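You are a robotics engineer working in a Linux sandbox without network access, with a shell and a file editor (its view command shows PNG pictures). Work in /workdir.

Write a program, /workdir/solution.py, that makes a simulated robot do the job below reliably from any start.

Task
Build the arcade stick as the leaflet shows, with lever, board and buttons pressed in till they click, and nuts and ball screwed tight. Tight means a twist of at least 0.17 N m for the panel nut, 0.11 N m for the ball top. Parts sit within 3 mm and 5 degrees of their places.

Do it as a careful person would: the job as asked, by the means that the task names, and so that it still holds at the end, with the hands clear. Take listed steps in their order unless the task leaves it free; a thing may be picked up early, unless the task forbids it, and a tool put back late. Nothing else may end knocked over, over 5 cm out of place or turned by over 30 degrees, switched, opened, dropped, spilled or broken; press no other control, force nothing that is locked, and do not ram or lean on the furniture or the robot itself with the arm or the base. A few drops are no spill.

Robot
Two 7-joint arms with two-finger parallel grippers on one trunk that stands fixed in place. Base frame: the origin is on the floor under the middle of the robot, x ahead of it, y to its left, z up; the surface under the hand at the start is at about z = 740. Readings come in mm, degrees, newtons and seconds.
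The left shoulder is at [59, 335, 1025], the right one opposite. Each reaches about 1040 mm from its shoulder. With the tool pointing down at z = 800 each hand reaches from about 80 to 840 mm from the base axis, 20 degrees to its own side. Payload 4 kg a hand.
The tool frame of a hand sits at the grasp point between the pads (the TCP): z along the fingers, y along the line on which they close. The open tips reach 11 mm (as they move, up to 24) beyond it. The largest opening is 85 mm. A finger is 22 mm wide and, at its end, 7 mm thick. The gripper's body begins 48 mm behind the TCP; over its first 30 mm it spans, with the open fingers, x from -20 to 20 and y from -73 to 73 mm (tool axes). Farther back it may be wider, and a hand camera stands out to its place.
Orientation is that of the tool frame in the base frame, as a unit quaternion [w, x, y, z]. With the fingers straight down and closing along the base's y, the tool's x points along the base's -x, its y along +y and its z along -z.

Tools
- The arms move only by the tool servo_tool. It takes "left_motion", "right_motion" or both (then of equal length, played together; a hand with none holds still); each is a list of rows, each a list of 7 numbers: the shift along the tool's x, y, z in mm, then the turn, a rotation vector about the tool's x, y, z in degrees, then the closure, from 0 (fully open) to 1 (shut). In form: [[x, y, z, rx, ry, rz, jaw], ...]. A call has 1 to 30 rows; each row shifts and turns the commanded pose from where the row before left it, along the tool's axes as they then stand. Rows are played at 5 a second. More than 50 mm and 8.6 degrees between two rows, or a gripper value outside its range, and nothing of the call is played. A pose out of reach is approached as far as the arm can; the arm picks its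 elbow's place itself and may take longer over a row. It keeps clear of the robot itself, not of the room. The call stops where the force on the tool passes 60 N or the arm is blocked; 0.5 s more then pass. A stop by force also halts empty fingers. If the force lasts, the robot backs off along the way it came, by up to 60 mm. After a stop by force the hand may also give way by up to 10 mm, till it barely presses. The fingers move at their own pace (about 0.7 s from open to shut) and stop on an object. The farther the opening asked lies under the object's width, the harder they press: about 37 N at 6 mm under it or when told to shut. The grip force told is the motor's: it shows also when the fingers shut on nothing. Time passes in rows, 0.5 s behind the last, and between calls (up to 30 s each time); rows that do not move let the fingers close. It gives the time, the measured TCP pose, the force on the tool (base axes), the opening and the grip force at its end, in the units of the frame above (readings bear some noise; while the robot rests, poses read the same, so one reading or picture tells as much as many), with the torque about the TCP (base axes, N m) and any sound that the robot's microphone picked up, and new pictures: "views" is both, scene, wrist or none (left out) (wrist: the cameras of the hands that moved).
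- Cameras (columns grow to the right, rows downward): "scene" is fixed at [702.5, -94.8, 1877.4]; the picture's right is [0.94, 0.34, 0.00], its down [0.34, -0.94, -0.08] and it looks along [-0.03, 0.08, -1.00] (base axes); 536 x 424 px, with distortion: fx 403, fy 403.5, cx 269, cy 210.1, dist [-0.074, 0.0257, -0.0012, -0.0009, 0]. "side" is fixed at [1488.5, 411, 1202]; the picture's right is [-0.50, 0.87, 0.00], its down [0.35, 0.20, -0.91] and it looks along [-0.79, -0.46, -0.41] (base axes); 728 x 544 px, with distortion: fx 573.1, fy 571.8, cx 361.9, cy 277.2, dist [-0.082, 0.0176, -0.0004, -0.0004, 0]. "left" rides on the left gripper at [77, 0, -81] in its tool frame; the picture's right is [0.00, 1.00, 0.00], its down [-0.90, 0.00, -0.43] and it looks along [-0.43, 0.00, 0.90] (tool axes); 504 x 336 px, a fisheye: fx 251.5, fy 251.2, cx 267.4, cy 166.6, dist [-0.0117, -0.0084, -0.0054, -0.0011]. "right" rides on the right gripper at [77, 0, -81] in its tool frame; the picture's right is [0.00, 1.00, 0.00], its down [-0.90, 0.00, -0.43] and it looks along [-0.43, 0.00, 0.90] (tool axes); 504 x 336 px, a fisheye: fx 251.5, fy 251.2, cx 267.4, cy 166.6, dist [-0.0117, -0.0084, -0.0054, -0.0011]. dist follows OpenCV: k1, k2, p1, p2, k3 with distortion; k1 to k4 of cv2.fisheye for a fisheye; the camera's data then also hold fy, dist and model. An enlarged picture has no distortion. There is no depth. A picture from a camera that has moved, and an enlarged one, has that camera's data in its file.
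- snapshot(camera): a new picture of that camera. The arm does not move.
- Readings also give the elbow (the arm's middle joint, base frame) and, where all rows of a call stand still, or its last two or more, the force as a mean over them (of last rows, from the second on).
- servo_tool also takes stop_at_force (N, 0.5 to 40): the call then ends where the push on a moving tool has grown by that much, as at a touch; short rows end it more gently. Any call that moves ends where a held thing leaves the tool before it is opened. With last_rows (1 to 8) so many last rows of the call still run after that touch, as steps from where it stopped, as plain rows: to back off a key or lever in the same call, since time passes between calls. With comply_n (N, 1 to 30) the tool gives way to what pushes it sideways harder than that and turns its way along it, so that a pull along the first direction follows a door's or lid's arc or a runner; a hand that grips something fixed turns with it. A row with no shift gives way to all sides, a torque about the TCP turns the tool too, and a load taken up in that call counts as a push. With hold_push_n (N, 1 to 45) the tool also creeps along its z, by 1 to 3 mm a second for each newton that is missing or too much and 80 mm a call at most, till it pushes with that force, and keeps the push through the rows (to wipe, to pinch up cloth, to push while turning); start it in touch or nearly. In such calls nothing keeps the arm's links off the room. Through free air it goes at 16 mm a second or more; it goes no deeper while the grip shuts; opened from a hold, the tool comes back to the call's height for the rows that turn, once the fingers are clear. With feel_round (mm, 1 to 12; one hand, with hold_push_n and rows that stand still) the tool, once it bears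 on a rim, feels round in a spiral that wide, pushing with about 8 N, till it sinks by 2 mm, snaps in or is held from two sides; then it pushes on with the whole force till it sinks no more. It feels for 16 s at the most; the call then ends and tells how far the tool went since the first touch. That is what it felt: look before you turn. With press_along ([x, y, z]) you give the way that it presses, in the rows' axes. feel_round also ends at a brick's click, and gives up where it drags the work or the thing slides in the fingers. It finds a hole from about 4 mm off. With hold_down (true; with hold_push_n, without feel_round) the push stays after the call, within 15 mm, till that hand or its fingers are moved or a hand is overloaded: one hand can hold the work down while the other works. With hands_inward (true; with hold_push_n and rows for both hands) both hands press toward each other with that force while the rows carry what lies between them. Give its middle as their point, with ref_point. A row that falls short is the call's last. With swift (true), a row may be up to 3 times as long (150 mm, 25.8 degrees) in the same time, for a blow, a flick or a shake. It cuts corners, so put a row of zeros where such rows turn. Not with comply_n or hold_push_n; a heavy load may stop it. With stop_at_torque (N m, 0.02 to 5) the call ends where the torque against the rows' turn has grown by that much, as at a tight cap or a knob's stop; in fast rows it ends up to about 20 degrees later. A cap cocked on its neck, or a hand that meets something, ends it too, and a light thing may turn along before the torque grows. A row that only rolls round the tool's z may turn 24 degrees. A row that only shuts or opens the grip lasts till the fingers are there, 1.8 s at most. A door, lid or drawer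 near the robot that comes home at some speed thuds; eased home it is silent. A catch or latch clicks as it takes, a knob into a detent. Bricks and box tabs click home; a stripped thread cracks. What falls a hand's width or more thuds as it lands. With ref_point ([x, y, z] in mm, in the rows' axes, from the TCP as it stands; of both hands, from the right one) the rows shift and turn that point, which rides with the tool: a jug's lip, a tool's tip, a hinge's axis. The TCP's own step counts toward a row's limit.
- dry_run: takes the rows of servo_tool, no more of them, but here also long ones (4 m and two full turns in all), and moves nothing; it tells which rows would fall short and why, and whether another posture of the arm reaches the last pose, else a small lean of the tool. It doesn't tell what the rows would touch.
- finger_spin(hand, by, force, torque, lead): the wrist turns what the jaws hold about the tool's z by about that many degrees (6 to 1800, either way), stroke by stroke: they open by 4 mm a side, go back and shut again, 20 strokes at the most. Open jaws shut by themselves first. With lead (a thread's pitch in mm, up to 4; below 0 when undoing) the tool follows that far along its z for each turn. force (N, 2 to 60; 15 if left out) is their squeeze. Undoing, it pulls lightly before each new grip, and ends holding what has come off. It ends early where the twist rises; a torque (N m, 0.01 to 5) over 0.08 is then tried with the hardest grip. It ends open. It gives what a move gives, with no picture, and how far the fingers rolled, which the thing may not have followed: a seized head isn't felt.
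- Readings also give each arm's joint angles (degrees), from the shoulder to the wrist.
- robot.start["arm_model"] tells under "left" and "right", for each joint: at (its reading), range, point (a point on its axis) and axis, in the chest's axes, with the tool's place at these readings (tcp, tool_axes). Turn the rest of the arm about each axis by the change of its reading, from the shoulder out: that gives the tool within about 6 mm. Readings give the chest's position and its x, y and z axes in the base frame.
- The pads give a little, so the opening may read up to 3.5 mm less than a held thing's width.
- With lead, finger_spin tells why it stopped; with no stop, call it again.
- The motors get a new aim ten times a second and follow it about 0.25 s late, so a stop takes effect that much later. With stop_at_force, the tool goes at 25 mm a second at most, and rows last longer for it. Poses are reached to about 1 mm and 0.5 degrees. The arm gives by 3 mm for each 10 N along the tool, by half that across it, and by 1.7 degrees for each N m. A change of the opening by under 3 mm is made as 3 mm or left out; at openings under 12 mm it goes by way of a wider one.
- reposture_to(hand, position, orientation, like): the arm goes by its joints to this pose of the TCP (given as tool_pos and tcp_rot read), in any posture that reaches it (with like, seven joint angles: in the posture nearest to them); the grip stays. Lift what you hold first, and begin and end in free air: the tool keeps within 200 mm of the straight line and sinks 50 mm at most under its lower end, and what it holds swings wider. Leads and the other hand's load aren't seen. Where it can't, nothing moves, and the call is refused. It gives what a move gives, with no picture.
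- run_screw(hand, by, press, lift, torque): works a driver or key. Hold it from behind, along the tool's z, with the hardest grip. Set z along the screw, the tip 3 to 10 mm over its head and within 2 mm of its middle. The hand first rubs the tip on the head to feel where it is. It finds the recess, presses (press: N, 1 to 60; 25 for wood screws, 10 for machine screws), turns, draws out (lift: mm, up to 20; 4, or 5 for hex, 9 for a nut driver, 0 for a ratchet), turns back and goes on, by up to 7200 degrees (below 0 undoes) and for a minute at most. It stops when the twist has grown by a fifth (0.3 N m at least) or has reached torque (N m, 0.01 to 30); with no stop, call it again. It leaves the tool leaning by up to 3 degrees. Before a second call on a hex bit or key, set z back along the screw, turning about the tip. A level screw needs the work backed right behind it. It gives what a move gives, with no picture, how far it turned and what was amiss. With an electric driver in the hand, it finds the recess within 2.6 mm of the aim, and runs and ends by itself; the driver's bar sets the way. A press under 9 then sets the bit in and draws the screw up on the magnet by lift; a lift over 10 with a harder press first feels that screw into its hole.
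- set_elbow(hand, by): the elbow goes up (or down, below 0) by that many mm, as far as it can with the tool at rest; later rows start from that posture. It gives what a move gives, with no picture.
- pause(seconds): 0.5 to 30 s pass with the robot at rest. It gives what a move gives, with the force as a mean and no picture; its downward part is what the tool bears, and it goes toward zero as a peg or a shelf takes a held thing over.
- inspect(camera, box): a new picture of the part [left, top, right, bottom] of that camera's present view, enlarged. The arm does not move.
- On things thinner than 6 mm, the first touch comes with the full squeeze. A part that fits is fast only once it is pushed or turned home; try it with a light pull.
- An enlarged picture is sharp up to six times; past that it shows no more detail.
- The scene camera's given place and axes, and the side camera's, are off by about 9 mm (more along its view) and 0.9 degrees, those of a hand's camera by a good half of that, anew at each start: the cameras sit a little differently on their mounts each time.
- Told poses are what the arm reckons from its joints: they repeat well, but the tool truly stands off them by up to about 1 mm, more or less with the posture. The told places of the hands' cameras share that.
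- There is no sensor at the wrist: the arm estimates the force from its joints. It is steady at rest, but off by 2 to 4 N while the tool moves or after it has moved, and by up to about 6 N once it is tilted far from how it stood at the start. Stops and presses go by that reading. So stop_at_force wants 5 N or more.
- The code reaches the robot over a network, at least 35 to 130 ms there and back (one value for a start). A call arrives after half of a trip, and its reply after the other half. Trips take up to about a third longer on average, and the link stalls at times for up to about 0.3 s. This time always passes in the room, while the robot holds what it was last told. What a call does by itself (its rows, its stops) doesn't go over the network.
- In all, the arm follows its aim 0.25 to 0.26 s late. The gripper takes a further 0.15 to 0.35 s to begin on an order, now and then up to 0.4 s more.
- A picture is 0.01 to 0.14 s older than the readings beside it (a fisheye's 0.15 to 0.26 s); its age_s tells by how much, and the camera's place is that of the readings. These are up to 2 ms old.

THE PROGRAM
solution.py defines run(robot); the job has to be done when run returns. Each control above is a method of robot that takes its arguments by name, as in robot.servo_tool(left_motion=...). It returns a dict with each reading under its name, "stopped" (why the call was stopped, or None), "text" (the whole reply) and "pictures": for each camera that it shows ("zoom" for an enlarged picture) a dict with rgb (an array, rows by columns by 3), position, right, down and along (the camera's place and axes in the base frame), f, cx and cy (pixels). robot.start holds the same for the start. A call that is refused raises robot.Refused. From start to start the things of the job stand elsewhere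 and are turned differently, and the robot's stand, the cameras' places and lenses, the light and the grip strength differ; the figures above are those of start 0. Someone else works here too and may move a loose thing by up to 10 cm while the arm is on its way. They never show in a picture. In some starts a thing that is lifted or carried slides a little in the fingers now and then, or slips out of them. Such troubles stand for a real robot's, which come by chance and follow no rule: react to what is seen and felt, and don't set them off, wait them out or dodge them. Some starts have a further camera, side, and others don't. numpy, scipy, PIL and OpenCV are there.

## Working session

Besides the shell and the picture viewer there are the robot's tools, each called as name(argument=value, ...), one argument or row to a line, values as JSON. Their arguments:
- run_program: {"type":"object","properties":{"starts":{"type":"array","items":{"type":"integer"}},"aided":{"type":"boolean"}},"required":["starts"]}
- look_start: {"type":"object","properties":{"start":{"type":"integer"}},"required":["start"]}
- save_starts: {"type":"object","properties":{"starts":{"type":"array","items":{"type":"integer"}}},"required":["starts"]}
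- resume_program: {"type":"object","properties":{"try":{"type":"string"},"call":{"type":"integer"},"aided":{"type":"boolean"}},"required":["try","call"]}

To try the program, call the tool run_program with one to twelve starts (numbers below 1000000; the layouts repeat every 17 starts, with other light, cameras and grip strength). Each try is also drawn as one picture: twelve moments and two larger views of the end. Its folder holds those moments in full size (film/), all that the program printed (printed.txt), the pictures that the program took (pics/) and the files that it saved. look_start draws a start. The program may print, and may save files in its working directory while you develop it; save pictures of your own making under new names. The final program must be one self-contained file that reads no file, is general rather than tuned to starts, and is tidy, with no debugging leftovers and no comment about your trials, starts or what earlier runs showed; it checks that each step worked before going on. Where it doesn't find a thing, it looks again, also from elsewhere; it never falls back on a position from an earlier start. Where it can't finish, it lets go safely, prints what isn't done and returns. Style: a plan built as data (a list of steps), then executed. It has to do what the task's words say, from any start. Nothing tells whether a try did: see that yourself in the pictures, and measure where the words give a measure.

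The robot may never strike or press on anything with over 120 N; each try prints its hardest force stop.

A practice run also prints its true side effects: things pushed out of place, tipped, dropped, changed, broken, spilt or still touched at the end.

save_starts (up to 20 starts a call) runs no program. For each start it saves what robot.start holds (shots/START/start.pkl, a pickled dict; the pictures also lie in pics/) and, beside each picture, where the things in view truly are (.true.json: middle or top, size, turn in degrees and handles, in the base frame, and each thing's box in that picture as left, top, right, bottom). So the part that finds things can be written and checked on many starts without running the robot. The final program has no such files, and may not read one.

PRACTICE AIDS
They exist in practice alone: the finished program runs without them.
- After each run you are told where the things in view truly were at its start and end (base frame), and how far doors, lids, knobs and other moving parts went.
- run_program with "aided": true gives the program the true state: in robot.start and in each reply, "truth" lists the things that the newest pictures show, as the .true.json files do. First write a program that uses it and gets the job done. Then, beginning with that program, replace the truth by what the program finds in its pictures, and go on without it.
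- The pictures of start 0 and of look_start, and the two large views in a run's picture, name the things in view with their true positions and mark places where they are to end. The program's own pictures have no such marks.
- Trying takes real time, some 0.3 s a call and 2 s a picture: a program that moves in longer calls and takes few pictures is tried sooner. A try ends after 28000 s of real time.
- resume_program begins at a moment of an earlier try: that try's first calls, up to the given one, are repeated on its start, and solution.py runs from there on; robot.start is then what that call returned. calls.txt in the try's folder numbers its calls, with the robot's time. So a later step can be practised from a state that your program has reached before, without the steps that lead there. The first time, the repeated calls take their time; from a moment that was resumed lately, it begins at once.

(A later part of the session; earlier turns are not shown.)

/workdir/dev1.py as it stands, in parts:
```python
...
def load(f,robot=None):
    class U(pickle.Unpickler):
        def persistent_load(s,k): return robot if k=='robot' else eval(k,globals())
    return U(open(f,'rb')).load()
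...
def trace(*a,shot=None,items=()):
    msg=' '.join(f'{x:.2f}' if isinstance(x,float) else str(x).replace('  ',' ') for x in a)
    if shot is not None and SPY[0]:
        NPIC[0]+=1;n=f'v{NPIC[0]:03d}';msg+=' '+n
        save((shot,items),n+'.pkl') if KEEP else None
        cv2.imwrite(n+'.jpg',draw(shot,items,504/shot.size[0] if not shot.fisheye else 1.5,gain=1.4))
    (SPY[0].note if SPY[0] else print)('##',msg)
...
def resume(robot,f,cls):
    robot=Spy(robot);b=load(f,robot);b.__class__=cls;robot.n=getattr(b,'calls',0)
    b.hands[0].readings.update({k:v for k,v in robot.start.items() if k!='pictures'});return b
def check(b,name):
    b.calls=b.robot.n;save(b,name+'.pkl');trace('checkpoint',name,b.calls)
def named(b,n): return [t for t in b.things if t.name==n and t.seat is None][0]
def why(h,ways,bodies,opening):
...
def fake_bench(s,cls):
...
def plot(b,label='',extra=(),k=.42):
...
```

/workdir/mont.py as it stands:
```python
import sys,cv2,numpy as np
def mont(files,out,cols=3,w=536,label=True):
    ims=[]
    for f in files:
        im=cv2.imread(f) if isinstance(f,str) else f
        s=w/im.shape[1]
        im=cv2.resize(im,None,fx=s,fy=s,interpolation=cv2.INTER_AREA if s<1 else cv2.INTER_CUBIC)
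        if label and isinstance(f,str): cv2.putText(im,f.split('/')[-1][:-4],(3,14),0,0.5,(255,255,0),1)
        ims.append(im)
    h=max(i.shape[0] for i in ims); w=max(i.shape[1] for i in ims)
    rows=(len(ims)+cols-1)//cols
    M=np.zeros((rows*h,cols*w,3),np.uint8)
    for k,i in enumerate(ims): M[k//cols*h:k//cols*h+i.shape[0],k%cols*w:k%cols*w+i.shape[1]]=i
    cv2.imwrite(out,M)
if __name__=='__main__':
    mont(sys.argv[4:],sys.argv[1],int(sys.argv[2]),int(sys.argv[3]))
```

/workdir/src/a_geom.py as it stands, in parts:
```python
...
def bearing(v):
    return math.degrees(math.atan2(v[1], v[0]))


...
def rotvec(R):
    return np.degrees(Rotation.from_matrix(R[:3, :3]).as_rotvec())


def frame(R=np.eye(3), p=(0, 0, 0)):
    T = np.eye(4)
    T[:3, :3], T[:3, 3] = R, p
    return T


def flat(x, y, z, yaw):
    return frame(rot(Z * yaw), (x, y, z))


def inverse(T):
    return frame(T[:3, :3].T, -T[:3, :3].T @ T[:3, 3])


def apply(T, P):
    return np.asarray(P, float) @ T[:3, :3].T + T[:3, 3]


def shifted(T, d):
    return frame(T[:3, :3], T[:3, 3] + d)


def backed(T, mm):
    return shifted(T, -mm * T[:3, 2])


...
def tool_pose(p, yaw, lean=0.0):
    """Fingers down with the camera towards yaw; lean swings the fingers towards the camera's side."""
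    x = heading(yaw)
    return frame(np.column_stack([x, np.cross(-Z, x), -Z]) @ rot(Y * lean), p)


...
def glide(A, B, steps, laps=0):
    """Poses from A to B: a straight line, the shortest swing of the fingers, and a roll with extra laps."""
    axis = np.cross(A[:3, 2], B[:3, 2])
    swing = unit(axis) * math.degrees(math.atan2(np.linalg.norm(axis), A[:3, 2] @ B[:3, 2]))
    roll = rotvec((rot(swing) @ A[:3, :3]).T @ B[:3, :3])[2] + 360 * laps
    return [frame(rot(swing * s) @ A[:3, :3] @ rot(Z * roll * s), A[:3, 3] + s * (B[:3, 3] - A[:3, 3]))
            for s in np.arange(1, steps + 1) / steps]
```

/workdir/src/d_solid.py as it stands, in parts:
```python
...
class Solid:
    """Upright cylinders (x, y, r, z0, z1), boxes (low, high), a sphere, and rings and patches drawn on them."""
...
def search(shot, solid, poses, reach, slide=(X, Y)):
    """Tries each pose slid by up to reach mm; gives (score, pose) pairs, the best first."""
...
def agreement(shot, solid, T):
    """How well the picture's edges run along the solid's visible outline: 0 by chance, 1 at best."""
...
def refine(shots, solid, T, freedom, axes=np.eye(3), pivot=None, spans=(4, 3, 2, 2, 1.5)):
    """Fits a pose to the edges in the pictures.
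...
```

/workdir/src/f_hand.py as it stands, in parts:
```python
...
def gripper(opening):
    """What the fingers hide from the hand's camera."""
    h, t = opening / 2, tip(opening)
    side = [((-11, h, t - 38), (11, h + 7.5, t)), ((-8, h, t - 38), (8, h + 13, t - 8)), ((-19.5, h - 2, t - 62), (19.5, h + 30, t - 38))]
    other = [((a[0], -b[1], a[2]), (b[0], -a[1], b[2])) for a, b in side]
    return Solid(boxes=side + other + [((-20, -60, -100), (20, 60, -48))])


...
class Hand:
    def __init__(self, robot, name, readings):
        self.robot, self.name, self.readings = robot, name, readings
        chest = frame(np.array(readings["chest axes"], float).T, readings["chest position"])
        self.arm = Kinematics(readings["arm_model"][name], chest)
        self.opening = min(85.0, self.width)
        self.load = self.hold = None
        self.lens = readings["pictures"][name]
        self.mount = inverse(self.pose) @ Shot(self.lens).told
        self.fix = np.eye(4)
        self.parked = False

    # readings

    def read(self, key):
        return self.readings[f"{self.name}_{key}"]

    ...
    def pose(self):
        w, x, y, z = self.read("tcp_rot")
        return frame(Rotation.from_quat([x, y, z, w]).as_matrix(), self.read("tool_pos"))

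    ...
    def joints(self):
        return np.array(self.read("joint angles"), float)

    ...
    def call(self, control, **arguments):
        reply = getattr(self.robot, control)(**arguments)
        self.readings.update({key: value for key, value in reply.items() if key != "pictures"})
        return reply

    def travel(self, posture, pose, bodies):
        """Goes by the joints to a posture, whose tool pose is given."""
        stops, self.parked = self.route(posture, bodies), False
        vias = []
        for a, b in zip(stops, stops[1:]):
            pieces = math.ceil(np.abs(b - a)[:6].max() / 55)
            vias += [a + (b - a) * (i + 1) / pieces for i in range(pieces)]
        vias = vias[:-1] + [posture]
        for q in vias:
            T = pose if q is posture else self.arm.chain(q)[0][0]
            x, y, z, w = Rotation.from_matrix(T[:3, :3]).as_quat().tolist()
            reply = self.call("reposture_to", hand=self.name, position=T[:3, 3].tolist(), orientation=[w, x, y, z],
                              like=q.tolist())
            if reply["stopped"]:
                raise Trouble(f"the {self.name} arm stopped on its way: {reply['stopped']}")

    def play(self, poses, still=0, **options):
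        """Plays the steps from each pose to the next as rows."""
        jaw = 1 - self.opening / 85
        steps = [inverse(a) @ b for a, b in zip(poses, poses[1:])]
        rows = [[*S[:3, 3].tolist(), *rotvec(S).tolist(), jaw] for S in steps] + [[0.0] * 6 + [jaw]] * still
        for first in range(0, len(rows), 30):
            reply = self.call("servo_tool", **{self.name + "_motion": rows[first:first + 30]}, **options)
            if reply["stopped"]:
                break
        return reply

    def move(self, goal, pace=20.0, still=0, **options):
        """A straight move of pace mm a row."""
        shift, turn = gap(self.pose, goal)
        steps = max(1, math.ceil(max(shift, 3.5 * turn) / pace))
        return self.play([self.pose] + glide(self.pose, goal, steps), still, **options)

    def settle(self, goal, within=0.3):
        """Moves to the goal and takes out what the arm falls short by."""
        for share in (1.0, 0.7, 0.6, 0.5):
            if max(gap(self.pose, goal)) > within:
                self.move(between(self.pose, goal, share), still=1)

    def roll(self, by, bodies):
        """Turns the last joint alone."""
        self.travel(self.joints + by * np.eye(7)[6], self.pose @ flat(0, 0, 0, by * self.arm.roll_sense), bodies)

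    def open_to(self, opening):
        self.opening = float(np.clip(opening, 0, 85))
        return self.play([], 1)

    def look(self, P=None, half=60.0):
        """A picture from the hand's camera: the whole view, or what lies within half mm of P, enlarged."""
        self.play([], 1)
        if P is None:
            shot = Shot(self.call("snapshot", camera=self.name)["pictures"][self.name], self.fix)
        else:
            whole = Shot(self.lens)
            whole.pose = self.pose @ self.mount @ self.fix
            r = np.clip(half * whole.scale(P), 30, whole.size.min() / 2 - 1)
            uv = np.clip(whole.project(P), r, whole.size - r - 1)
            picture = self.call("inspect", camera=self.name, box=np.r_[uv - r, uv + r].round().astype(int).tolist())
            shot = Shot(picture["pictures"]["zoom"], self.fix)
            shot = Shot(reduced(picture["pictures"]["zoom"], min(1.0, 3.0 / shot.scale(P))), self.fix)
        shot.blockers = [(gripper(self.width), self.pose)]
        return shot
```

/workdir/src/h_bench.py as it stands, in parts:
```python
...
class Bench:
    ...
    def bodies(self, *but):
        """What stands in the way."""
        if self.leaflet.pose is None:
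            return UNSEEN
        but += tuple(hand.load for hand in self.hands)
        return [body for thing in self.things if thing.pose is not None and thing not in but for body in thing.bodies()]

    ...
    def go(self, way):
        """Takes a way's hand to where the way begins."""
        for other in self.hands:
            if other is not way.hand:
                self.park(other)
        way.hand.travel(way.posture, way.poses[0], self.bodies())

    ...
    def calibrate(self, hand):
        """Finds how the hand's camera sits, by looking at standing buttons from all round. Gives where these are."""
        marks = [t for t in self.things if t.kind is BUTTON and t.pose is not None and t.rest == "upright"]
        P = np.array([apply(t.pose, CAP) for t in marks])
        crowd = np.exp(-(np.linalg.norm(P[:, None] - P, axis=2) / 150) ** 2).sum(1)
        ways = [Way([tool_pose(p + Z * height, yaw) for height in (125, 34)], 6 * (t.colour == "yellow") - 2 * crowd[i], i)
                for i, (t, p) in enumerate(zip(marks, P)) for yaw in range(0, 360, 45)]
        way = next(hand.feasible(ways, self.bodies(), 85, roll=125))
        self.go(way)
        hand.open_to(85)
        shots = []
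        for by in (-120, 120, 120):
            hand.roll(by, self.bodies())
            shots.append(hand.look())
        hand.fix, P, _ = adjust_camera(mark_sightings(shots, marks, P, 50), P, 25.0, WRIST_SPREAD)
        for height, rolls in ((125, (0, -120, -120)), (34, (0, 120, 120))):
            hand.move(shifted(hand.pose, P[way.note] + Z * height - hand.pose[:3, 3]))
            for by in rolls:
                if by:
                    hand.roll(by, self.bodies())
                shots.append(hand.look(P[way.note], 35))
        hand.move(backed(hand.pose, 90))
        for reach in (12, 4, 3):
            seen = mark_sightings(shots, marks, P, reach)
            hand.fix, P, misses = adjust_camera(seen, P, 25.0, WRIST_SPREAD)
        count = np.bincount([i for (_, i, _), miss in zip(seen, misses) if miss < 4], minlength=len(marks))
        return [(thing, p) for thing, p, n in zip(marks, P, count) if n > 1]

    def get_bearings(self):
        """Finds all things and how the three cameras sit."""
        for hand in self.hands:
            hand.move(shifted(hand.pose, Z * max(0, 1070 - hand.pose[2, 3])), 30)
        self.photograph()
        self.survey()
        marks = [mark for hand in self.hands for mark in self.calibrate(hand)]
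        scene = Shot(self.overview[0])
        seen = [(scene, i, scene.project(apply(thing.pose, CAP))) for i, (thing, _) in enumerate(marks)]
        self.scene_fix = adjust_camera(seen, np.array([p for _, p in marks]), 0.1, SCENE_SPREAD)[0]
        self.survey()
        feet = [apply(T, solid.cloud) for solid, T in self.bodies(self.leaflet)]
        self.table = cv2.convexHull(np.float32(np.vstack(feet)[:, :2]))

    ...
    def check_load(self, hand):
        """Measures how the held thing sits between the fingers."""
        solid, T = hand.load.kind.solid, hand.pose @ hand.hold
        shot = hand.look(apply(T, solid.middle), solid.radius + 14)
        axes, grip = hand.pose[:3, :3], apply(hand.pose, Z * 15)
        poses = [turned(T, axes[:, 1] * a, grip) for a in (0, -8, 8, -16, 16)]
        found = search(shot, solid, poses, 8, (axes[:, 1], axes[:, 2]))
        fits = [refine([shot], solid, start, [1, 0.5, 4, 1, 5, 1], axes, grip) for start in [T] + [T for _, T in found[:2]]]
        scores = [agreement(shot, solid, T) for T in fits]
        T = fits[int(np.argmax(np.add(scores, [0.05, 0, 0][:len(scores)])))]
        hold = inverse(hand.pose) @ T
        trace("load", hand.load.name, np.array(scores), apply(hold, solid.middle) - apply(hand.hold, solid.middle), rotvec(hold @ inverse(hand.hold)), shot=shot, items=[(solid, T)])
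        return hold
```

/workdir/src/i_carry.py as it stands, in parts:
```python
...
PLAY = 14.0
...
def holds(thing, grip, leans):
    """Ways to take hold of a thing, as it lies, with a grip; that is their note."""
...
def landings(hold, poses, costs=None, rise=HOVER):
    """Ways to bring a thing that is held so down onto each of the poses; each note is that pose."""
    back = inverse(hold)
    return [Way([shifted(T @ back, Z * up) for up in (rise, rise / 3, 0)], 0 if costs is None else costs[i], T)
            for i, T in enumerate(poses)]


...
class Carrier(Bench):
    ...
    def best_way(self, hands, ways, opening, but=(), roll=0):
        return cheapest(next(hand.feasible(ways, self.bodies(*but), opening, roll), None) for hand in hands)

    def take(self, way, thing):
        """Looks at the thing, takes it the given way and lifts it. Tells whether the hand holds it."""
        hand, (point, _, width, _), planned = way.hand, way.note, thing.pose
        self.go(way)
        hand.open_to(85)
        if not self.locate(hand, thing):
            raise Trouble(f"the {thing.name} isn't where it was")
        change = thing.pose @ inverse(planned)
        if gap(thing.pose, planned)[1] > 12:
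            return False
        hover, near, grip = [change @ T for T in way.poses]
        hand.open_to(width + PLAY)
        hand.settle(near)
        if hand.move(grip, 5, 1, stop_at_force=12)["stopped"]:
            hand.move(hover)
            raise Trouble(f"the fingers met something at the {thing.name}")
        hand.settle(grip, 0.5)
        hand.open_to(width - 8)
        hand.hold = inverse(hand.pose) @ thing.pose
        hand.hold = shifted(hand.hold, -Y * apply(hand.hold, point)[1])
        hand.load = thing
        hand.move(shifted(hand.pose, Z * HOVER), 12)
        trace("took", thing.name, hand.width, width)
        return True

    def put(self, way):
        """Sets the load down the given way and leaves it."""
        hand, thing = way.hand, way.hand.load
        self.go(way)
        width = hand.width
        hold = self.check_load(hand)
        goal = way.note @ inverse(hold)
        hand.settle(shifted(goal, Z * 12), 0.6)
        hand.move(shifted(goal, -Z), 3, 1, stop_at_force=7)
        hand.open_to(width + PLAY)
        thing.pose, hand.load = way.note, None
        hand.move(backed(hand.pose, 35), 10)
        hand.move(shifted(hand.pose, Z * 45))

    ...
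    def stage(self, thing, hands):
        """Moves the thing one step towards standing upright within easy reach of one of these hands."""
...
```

```bash
cd /workdir && python mont.py tmp/a.png 3 600 runs/013_start3/v00[1-6].jpg; cat > solution.py <<'E'
exec(open('/workdir/dev1.py').read())
def run(robot):
    b=resume(robot,'/workdir/runs/013_start3/c2.pkl',Carrier);h=b.hands[0]
    def e(G): return f"{(h.pose[:3,3]-G[:3,3]).round(1)}{gap(h.pose,G)[1]:.1f}"
    for p,yaw in(((620,60,930),0),((520,-60,930),60),((680,200,930),-60)):
        w=b.best_way([h],[Way([tool_pose(p,yaw)])],85);b.go(w);G=w.poses[0]
        o=['travel',e(G)]
        for i in range(3): h.play([],5);o.append(e(G))
        print(*o)
        for d,n in(((3,2,-50),4),((0,0,-10),4),((0,0,-5),5),((.5,0,-3),3),((0,.5,-3),3),((-.5,-.5,-3),3),((0,0,40),4),((0,0,-30),3),((1,0,0),1),((1,0,0),1),((0,1,0),1),((0,1,0),1)):
            N=shifted(G,d);h.play([G]+glide(G,N,n),1);G=N;o=[d,e(G)]
            for i in range(2): h.play([],5);o.append(e(G))
            print(*o)
E
```

```text
(no output)
```

resume_program(
  try="013_start3",
  call=154,
)

```text
start 3: the program ran to its end; ended at 496 s after 121 calls; force stops 0; side effects: none; picture: runs/014_start3/film.png
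truly, at the start (base frame, mm): arcade stick case middle [628.0, -26.0, 773.0], turned 101.0 degrees; top panel middle [964.0, 34.0, 754.0], turned 160.0 degrees; shaft sleeve middle [326.0, -187.0, 760.0], turned -37.0 degrees; dust cover middle [434.0, -155.0, 746.0], turned 144.0 degrees; lever unit middle [901.0, -247.0, 766.0], turned -49.0 degrees; encoder board middle [1009.0, -222.0, 746.0], turned 85.0 degrees; arcade button middle [480.0, -11.0, 757.0], turned -158.0 degrees; arcade button middle [477.0, 100.0, 757.0], turned -65.0 degrees; arcade button middle [428.0, 236.0, 757.0], turned -10.0 degrees; arcade button middle [402.0, 161.0, 757.0], turned 96.0 degrees; arcade button middle [339.0, 204.0, 757.0], turned 138.0 degrees; arcade button middle [466.0, -90.0, 757.0], turned -65.0 degrees; arcade button middle [318.0, -44.0, 757.0], turned 33.0 degrees; arcade button middle [375.0, 76.0, 757.0], turned -25.0 degrees; small button middle [820.0, -134.0, 753.0], turned -127.0 degrees; small button middle [313.0, -295.0, 753.0], turned 171.0 degrees
truly, at the end (base frame, mm): arcade stick case middle [628.0, -26.0, 773.0], turned 101.0 degrees; top panel middle [964.0, 34.0, 754.0], turned 160.0 degrees; shaft sleeve middle [326.0, -187.0, 760.0], turned -37.0 degrees; dust cover middle [434.0, -155.0, 746.0], turned 144.0 degrees; lever unit middle [615.0, 195.0, 784.0], turned 90.0 degrees; encoder board middle [1009.0, -222.0, 746.0], turned 85.0 degrees; arcade button middle [480.0, -11.0, 757.0], turned -158.0 degrees; arcade button middle [477.0, 100.0, 757.0], turned -65.0 degrees; arcade button middle [428.0, 236.0, 757.0], turned -10.0 degrees; arcade button middle [402.0, 161.0, 757.0], turned 96.0 degrees; arcade button middle [339.0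, 204.0, 757.0], turned 138.0 degrees; arcade button middle [466.0, -90.0, 757.0], turned -65.0 degrees; arcade button middle [318.0, -44.0, 757.0], turned 33.0 degrees; arcade button middle [375.0, 76.0, 757.0], turned -25.0 degrees; small button middle [820.0, -134.0, 753.0], turned -127.0 degrees; small button middle [313.0, -295.0, 753.0], turned 171.0 degrees
 [ 0.3 -0.1 -0.1]0.2
(0.5, 0, -3) [-0.3  0.  -0.6]0.2 [-0.3 -0.1 -0.3]0.2 [-0.3 -0.1 -0.3]0.2
(0, 0.5, -3) [ 0.5 -0.2  0.6]0.2 [ 0.3  0.  -0.6]0.2 [ 0.4  0.  -0.5]0.2
(-0.5, -0.5, -3) [ 0.3 -0.5  0.2]0.2 [ 0.4 -0.4  0.4]0.2 [ 0.4 -0.4  0.4]0.2
(0, 0, 40) [ 0.2 -0.3 -0.5]0.2 [ 0.1 -0.2 -0.6]0.2 [ 0.1 -0.3 -0.6]0.2
(0, 0, -30) [-0.2  0.   0.1]0.2 [-0.1  0.   0.4]0.2 [-0.1  0.   0.4]0.2
(1, 0, 0) [ 0.4 -0.2  0.1]0.2 [ 0.4 -0.2  0.3]0.2 [ 0.4 -0.2  0.3]0.2
(1, 0, 0) [0.2 0.1 0.3]0.2 [0.1 0.1 0.4]0.2 [0.1 0.1 0.4]0.2
(0, 1, 0) [ 0.1 -0.9  0.4]0.2 [ 0.1 -0.9  0.4]0.2 [ 0.1 -0.9  0.4]0.2
(0, 1, 0) [ 0.3 -0.3  0. ]0.2 [ 0.3 -0.3 -0.1]0.2 [ 0.4 -0.3  0. ]0.2
travel [0.  0.  0.5]0.1 [0.1 0.1 0.3]0.1 [0.1 0.1 0.3]0.1 [0.1 0.1 0.3]0.1
(3, 2, -50) [ 0.4  0.1 -0.1]0.1 [0.3 0.  0.1]0.1 [0.3 0.  0.1]0.1
(0, 0, -10) [ 0.4  0.  -0.2]0.1 [ 0.4 -0.1  0.1]0.1 [ 0.4 -0.1  0.1]0.1
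(0, 0, -5) [ 0.4 -0.3  0.1]0.1 [ 0.5 -0.3  0.3]0.1 [ 0.4 -0.3  0.3]0.1
(0.5, 0, -3) [-0.2  0.2 -0.7]0.1 [-0.1  0.2 -0.5]0.1 [-0.1  0.2 -0.5]0.1
(0, 0.5, -3) [-0.3 -0.4  0.1]0.1 [-0.3 -0.4  0.2]0.1 [-0.3 -0.4  0.2]0.1
(-0.5, -0.5, -3) [0.3 0.1 0.5]0.1 [0.4 0.1 0.6]0.1 [0.4 0.1 0.6]0.1
(0, 0, 40) [-0.8  0.1  0.3]0.1 [-0.8  0.1  0.1]0.1 [-0.8  0.1  0.1]0.1
(0, 0, -30) [-0.3  0.1 -0.1]0.1 [-0.3  0.1  0.2]0.1 [-0.3  0.1  0.2]0.1
(1, 0, 0) [-0.1 -0.4  0.2]0.1 [-0.1 -0.4  0.3]0.1 [-0.1 -0.4  0.3]0.1
(1, 0, 0) [-0.3  0.3  0.2]0.1 [-0.4  0.2  0.2]0.1 [-0.4  0.2  0.2]0.1
(0, 1, 0) [-0.4 -0.7  0.2]0.1 [-0.4 -0.7  0.2]0.1 [-0.4 -0.7  0.2]0.1
(0, 1, 0) [0.  0.3 0. ]0.1 [-0.1  0.3 -0.1]0.1 [0.  0.3 0. ]0.1
travel [ 0.1  0.5 -0.2]0.1 [ 0.   0.3 -0.1]0.1 [ 0.   0.3 -0.1]0.1 [ 0.   0.3 -0.1]0.1
(3, 2, -50) [-0.2  0.8 -0.3]0.1 [-0.2  0.6  0. ]0.1 [-0.2  0.6  0. ]0.1
(0, 0, -10) [-0.1  0.7 -0.5]0.1 [ 0.   0.7 -0.2]0.1 [ 0.   0.6 -0.2]0.1
(0, 0, -5) [-0.3  0.7  0.1]0.1 [-0.2  0.7  0.4]0.1 [-0.2  0.7  0.4]0.1
(0.5, 0, -3) [-0.1 -0.2  0.2]0.1 [ 0.  -0.2  0.3]0.1 [ 0.  -0.2  0.3]0.1
(0, 0.5, -3) [-0.3  0.  -0.2]0.1 [-0.3  0.   0.1]0.1 [-0.3  0.   0.1]0.1
(-0.5, -0.5, -3) [-0.5  0.   0.2]0.2 [-0.5  0.1  0.2]0.1 [-0.5  0.1  0.2]0.1
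(0, 0, 40) [0.  0.1 0.3]0.1 [-0.1  0.1 -0.1]0.1 [-0.1  0.1 -0.1]0.1
(0, 0, -30) [-0.5  0.2  0. ]0.1 [-0.3  0.2  0.1]0.1 [-0.3  0.2  0.1]0.1
(1, 0, 0) [0.  0.  0.2]0.1 [0.1 0.1 0.5]0.1 [0.1 0.1 0.4]0.1
(1, 0, 0) [ 0.7 -0.2  0. ]0.1 [ 0.7 -0.2  0.3]0.1 [ 0.7 -0.2  0.3]0.1
(0, 1, 0) [ 0.  -0.5  0.4]0.1 [ 0.  -0.5  0.2]0.1 [ 0.  -0.5  0.3]0.1
(0, 1, 0) [0.2 0.  0.2]0.1 [0.2 0.  0.2]0.1 [0.2 0.  0.2]0.1
```

View /workdir/tmp/a.png

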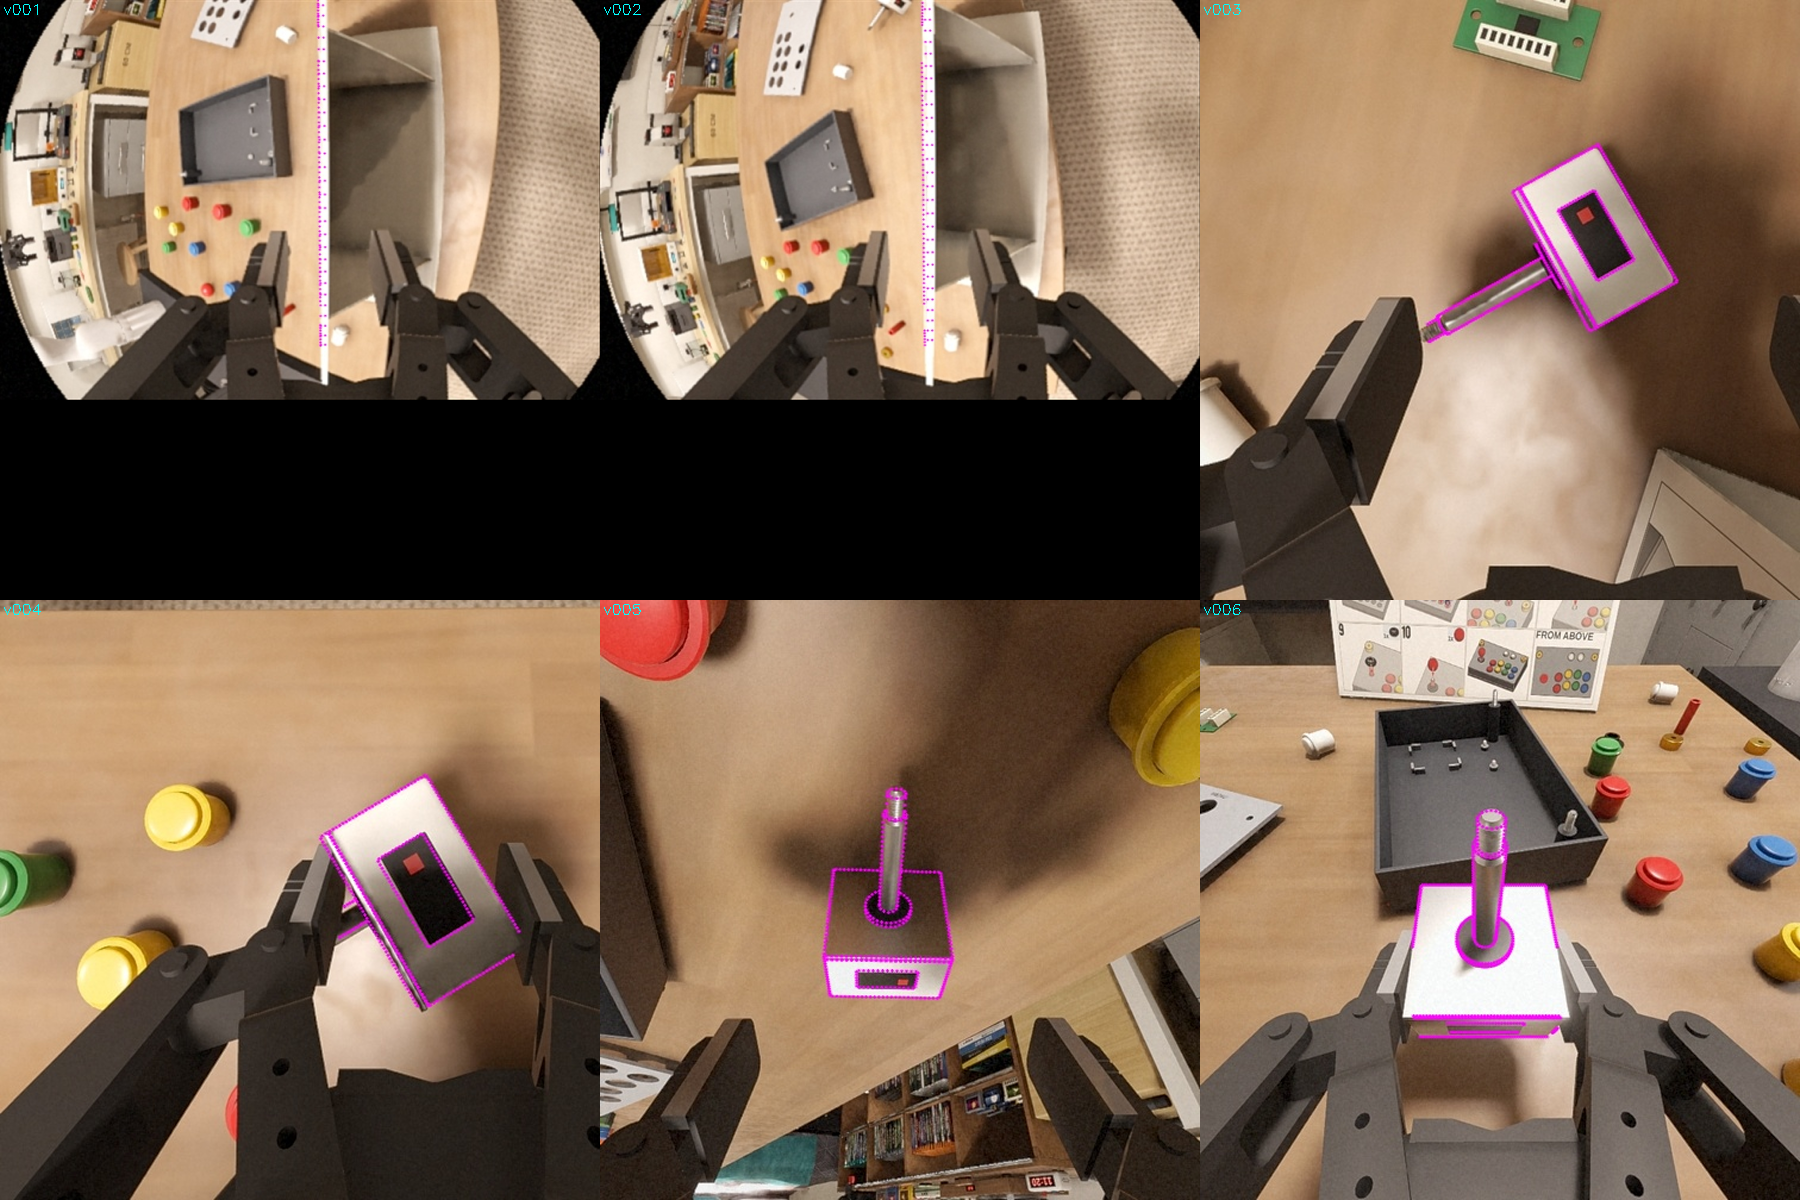

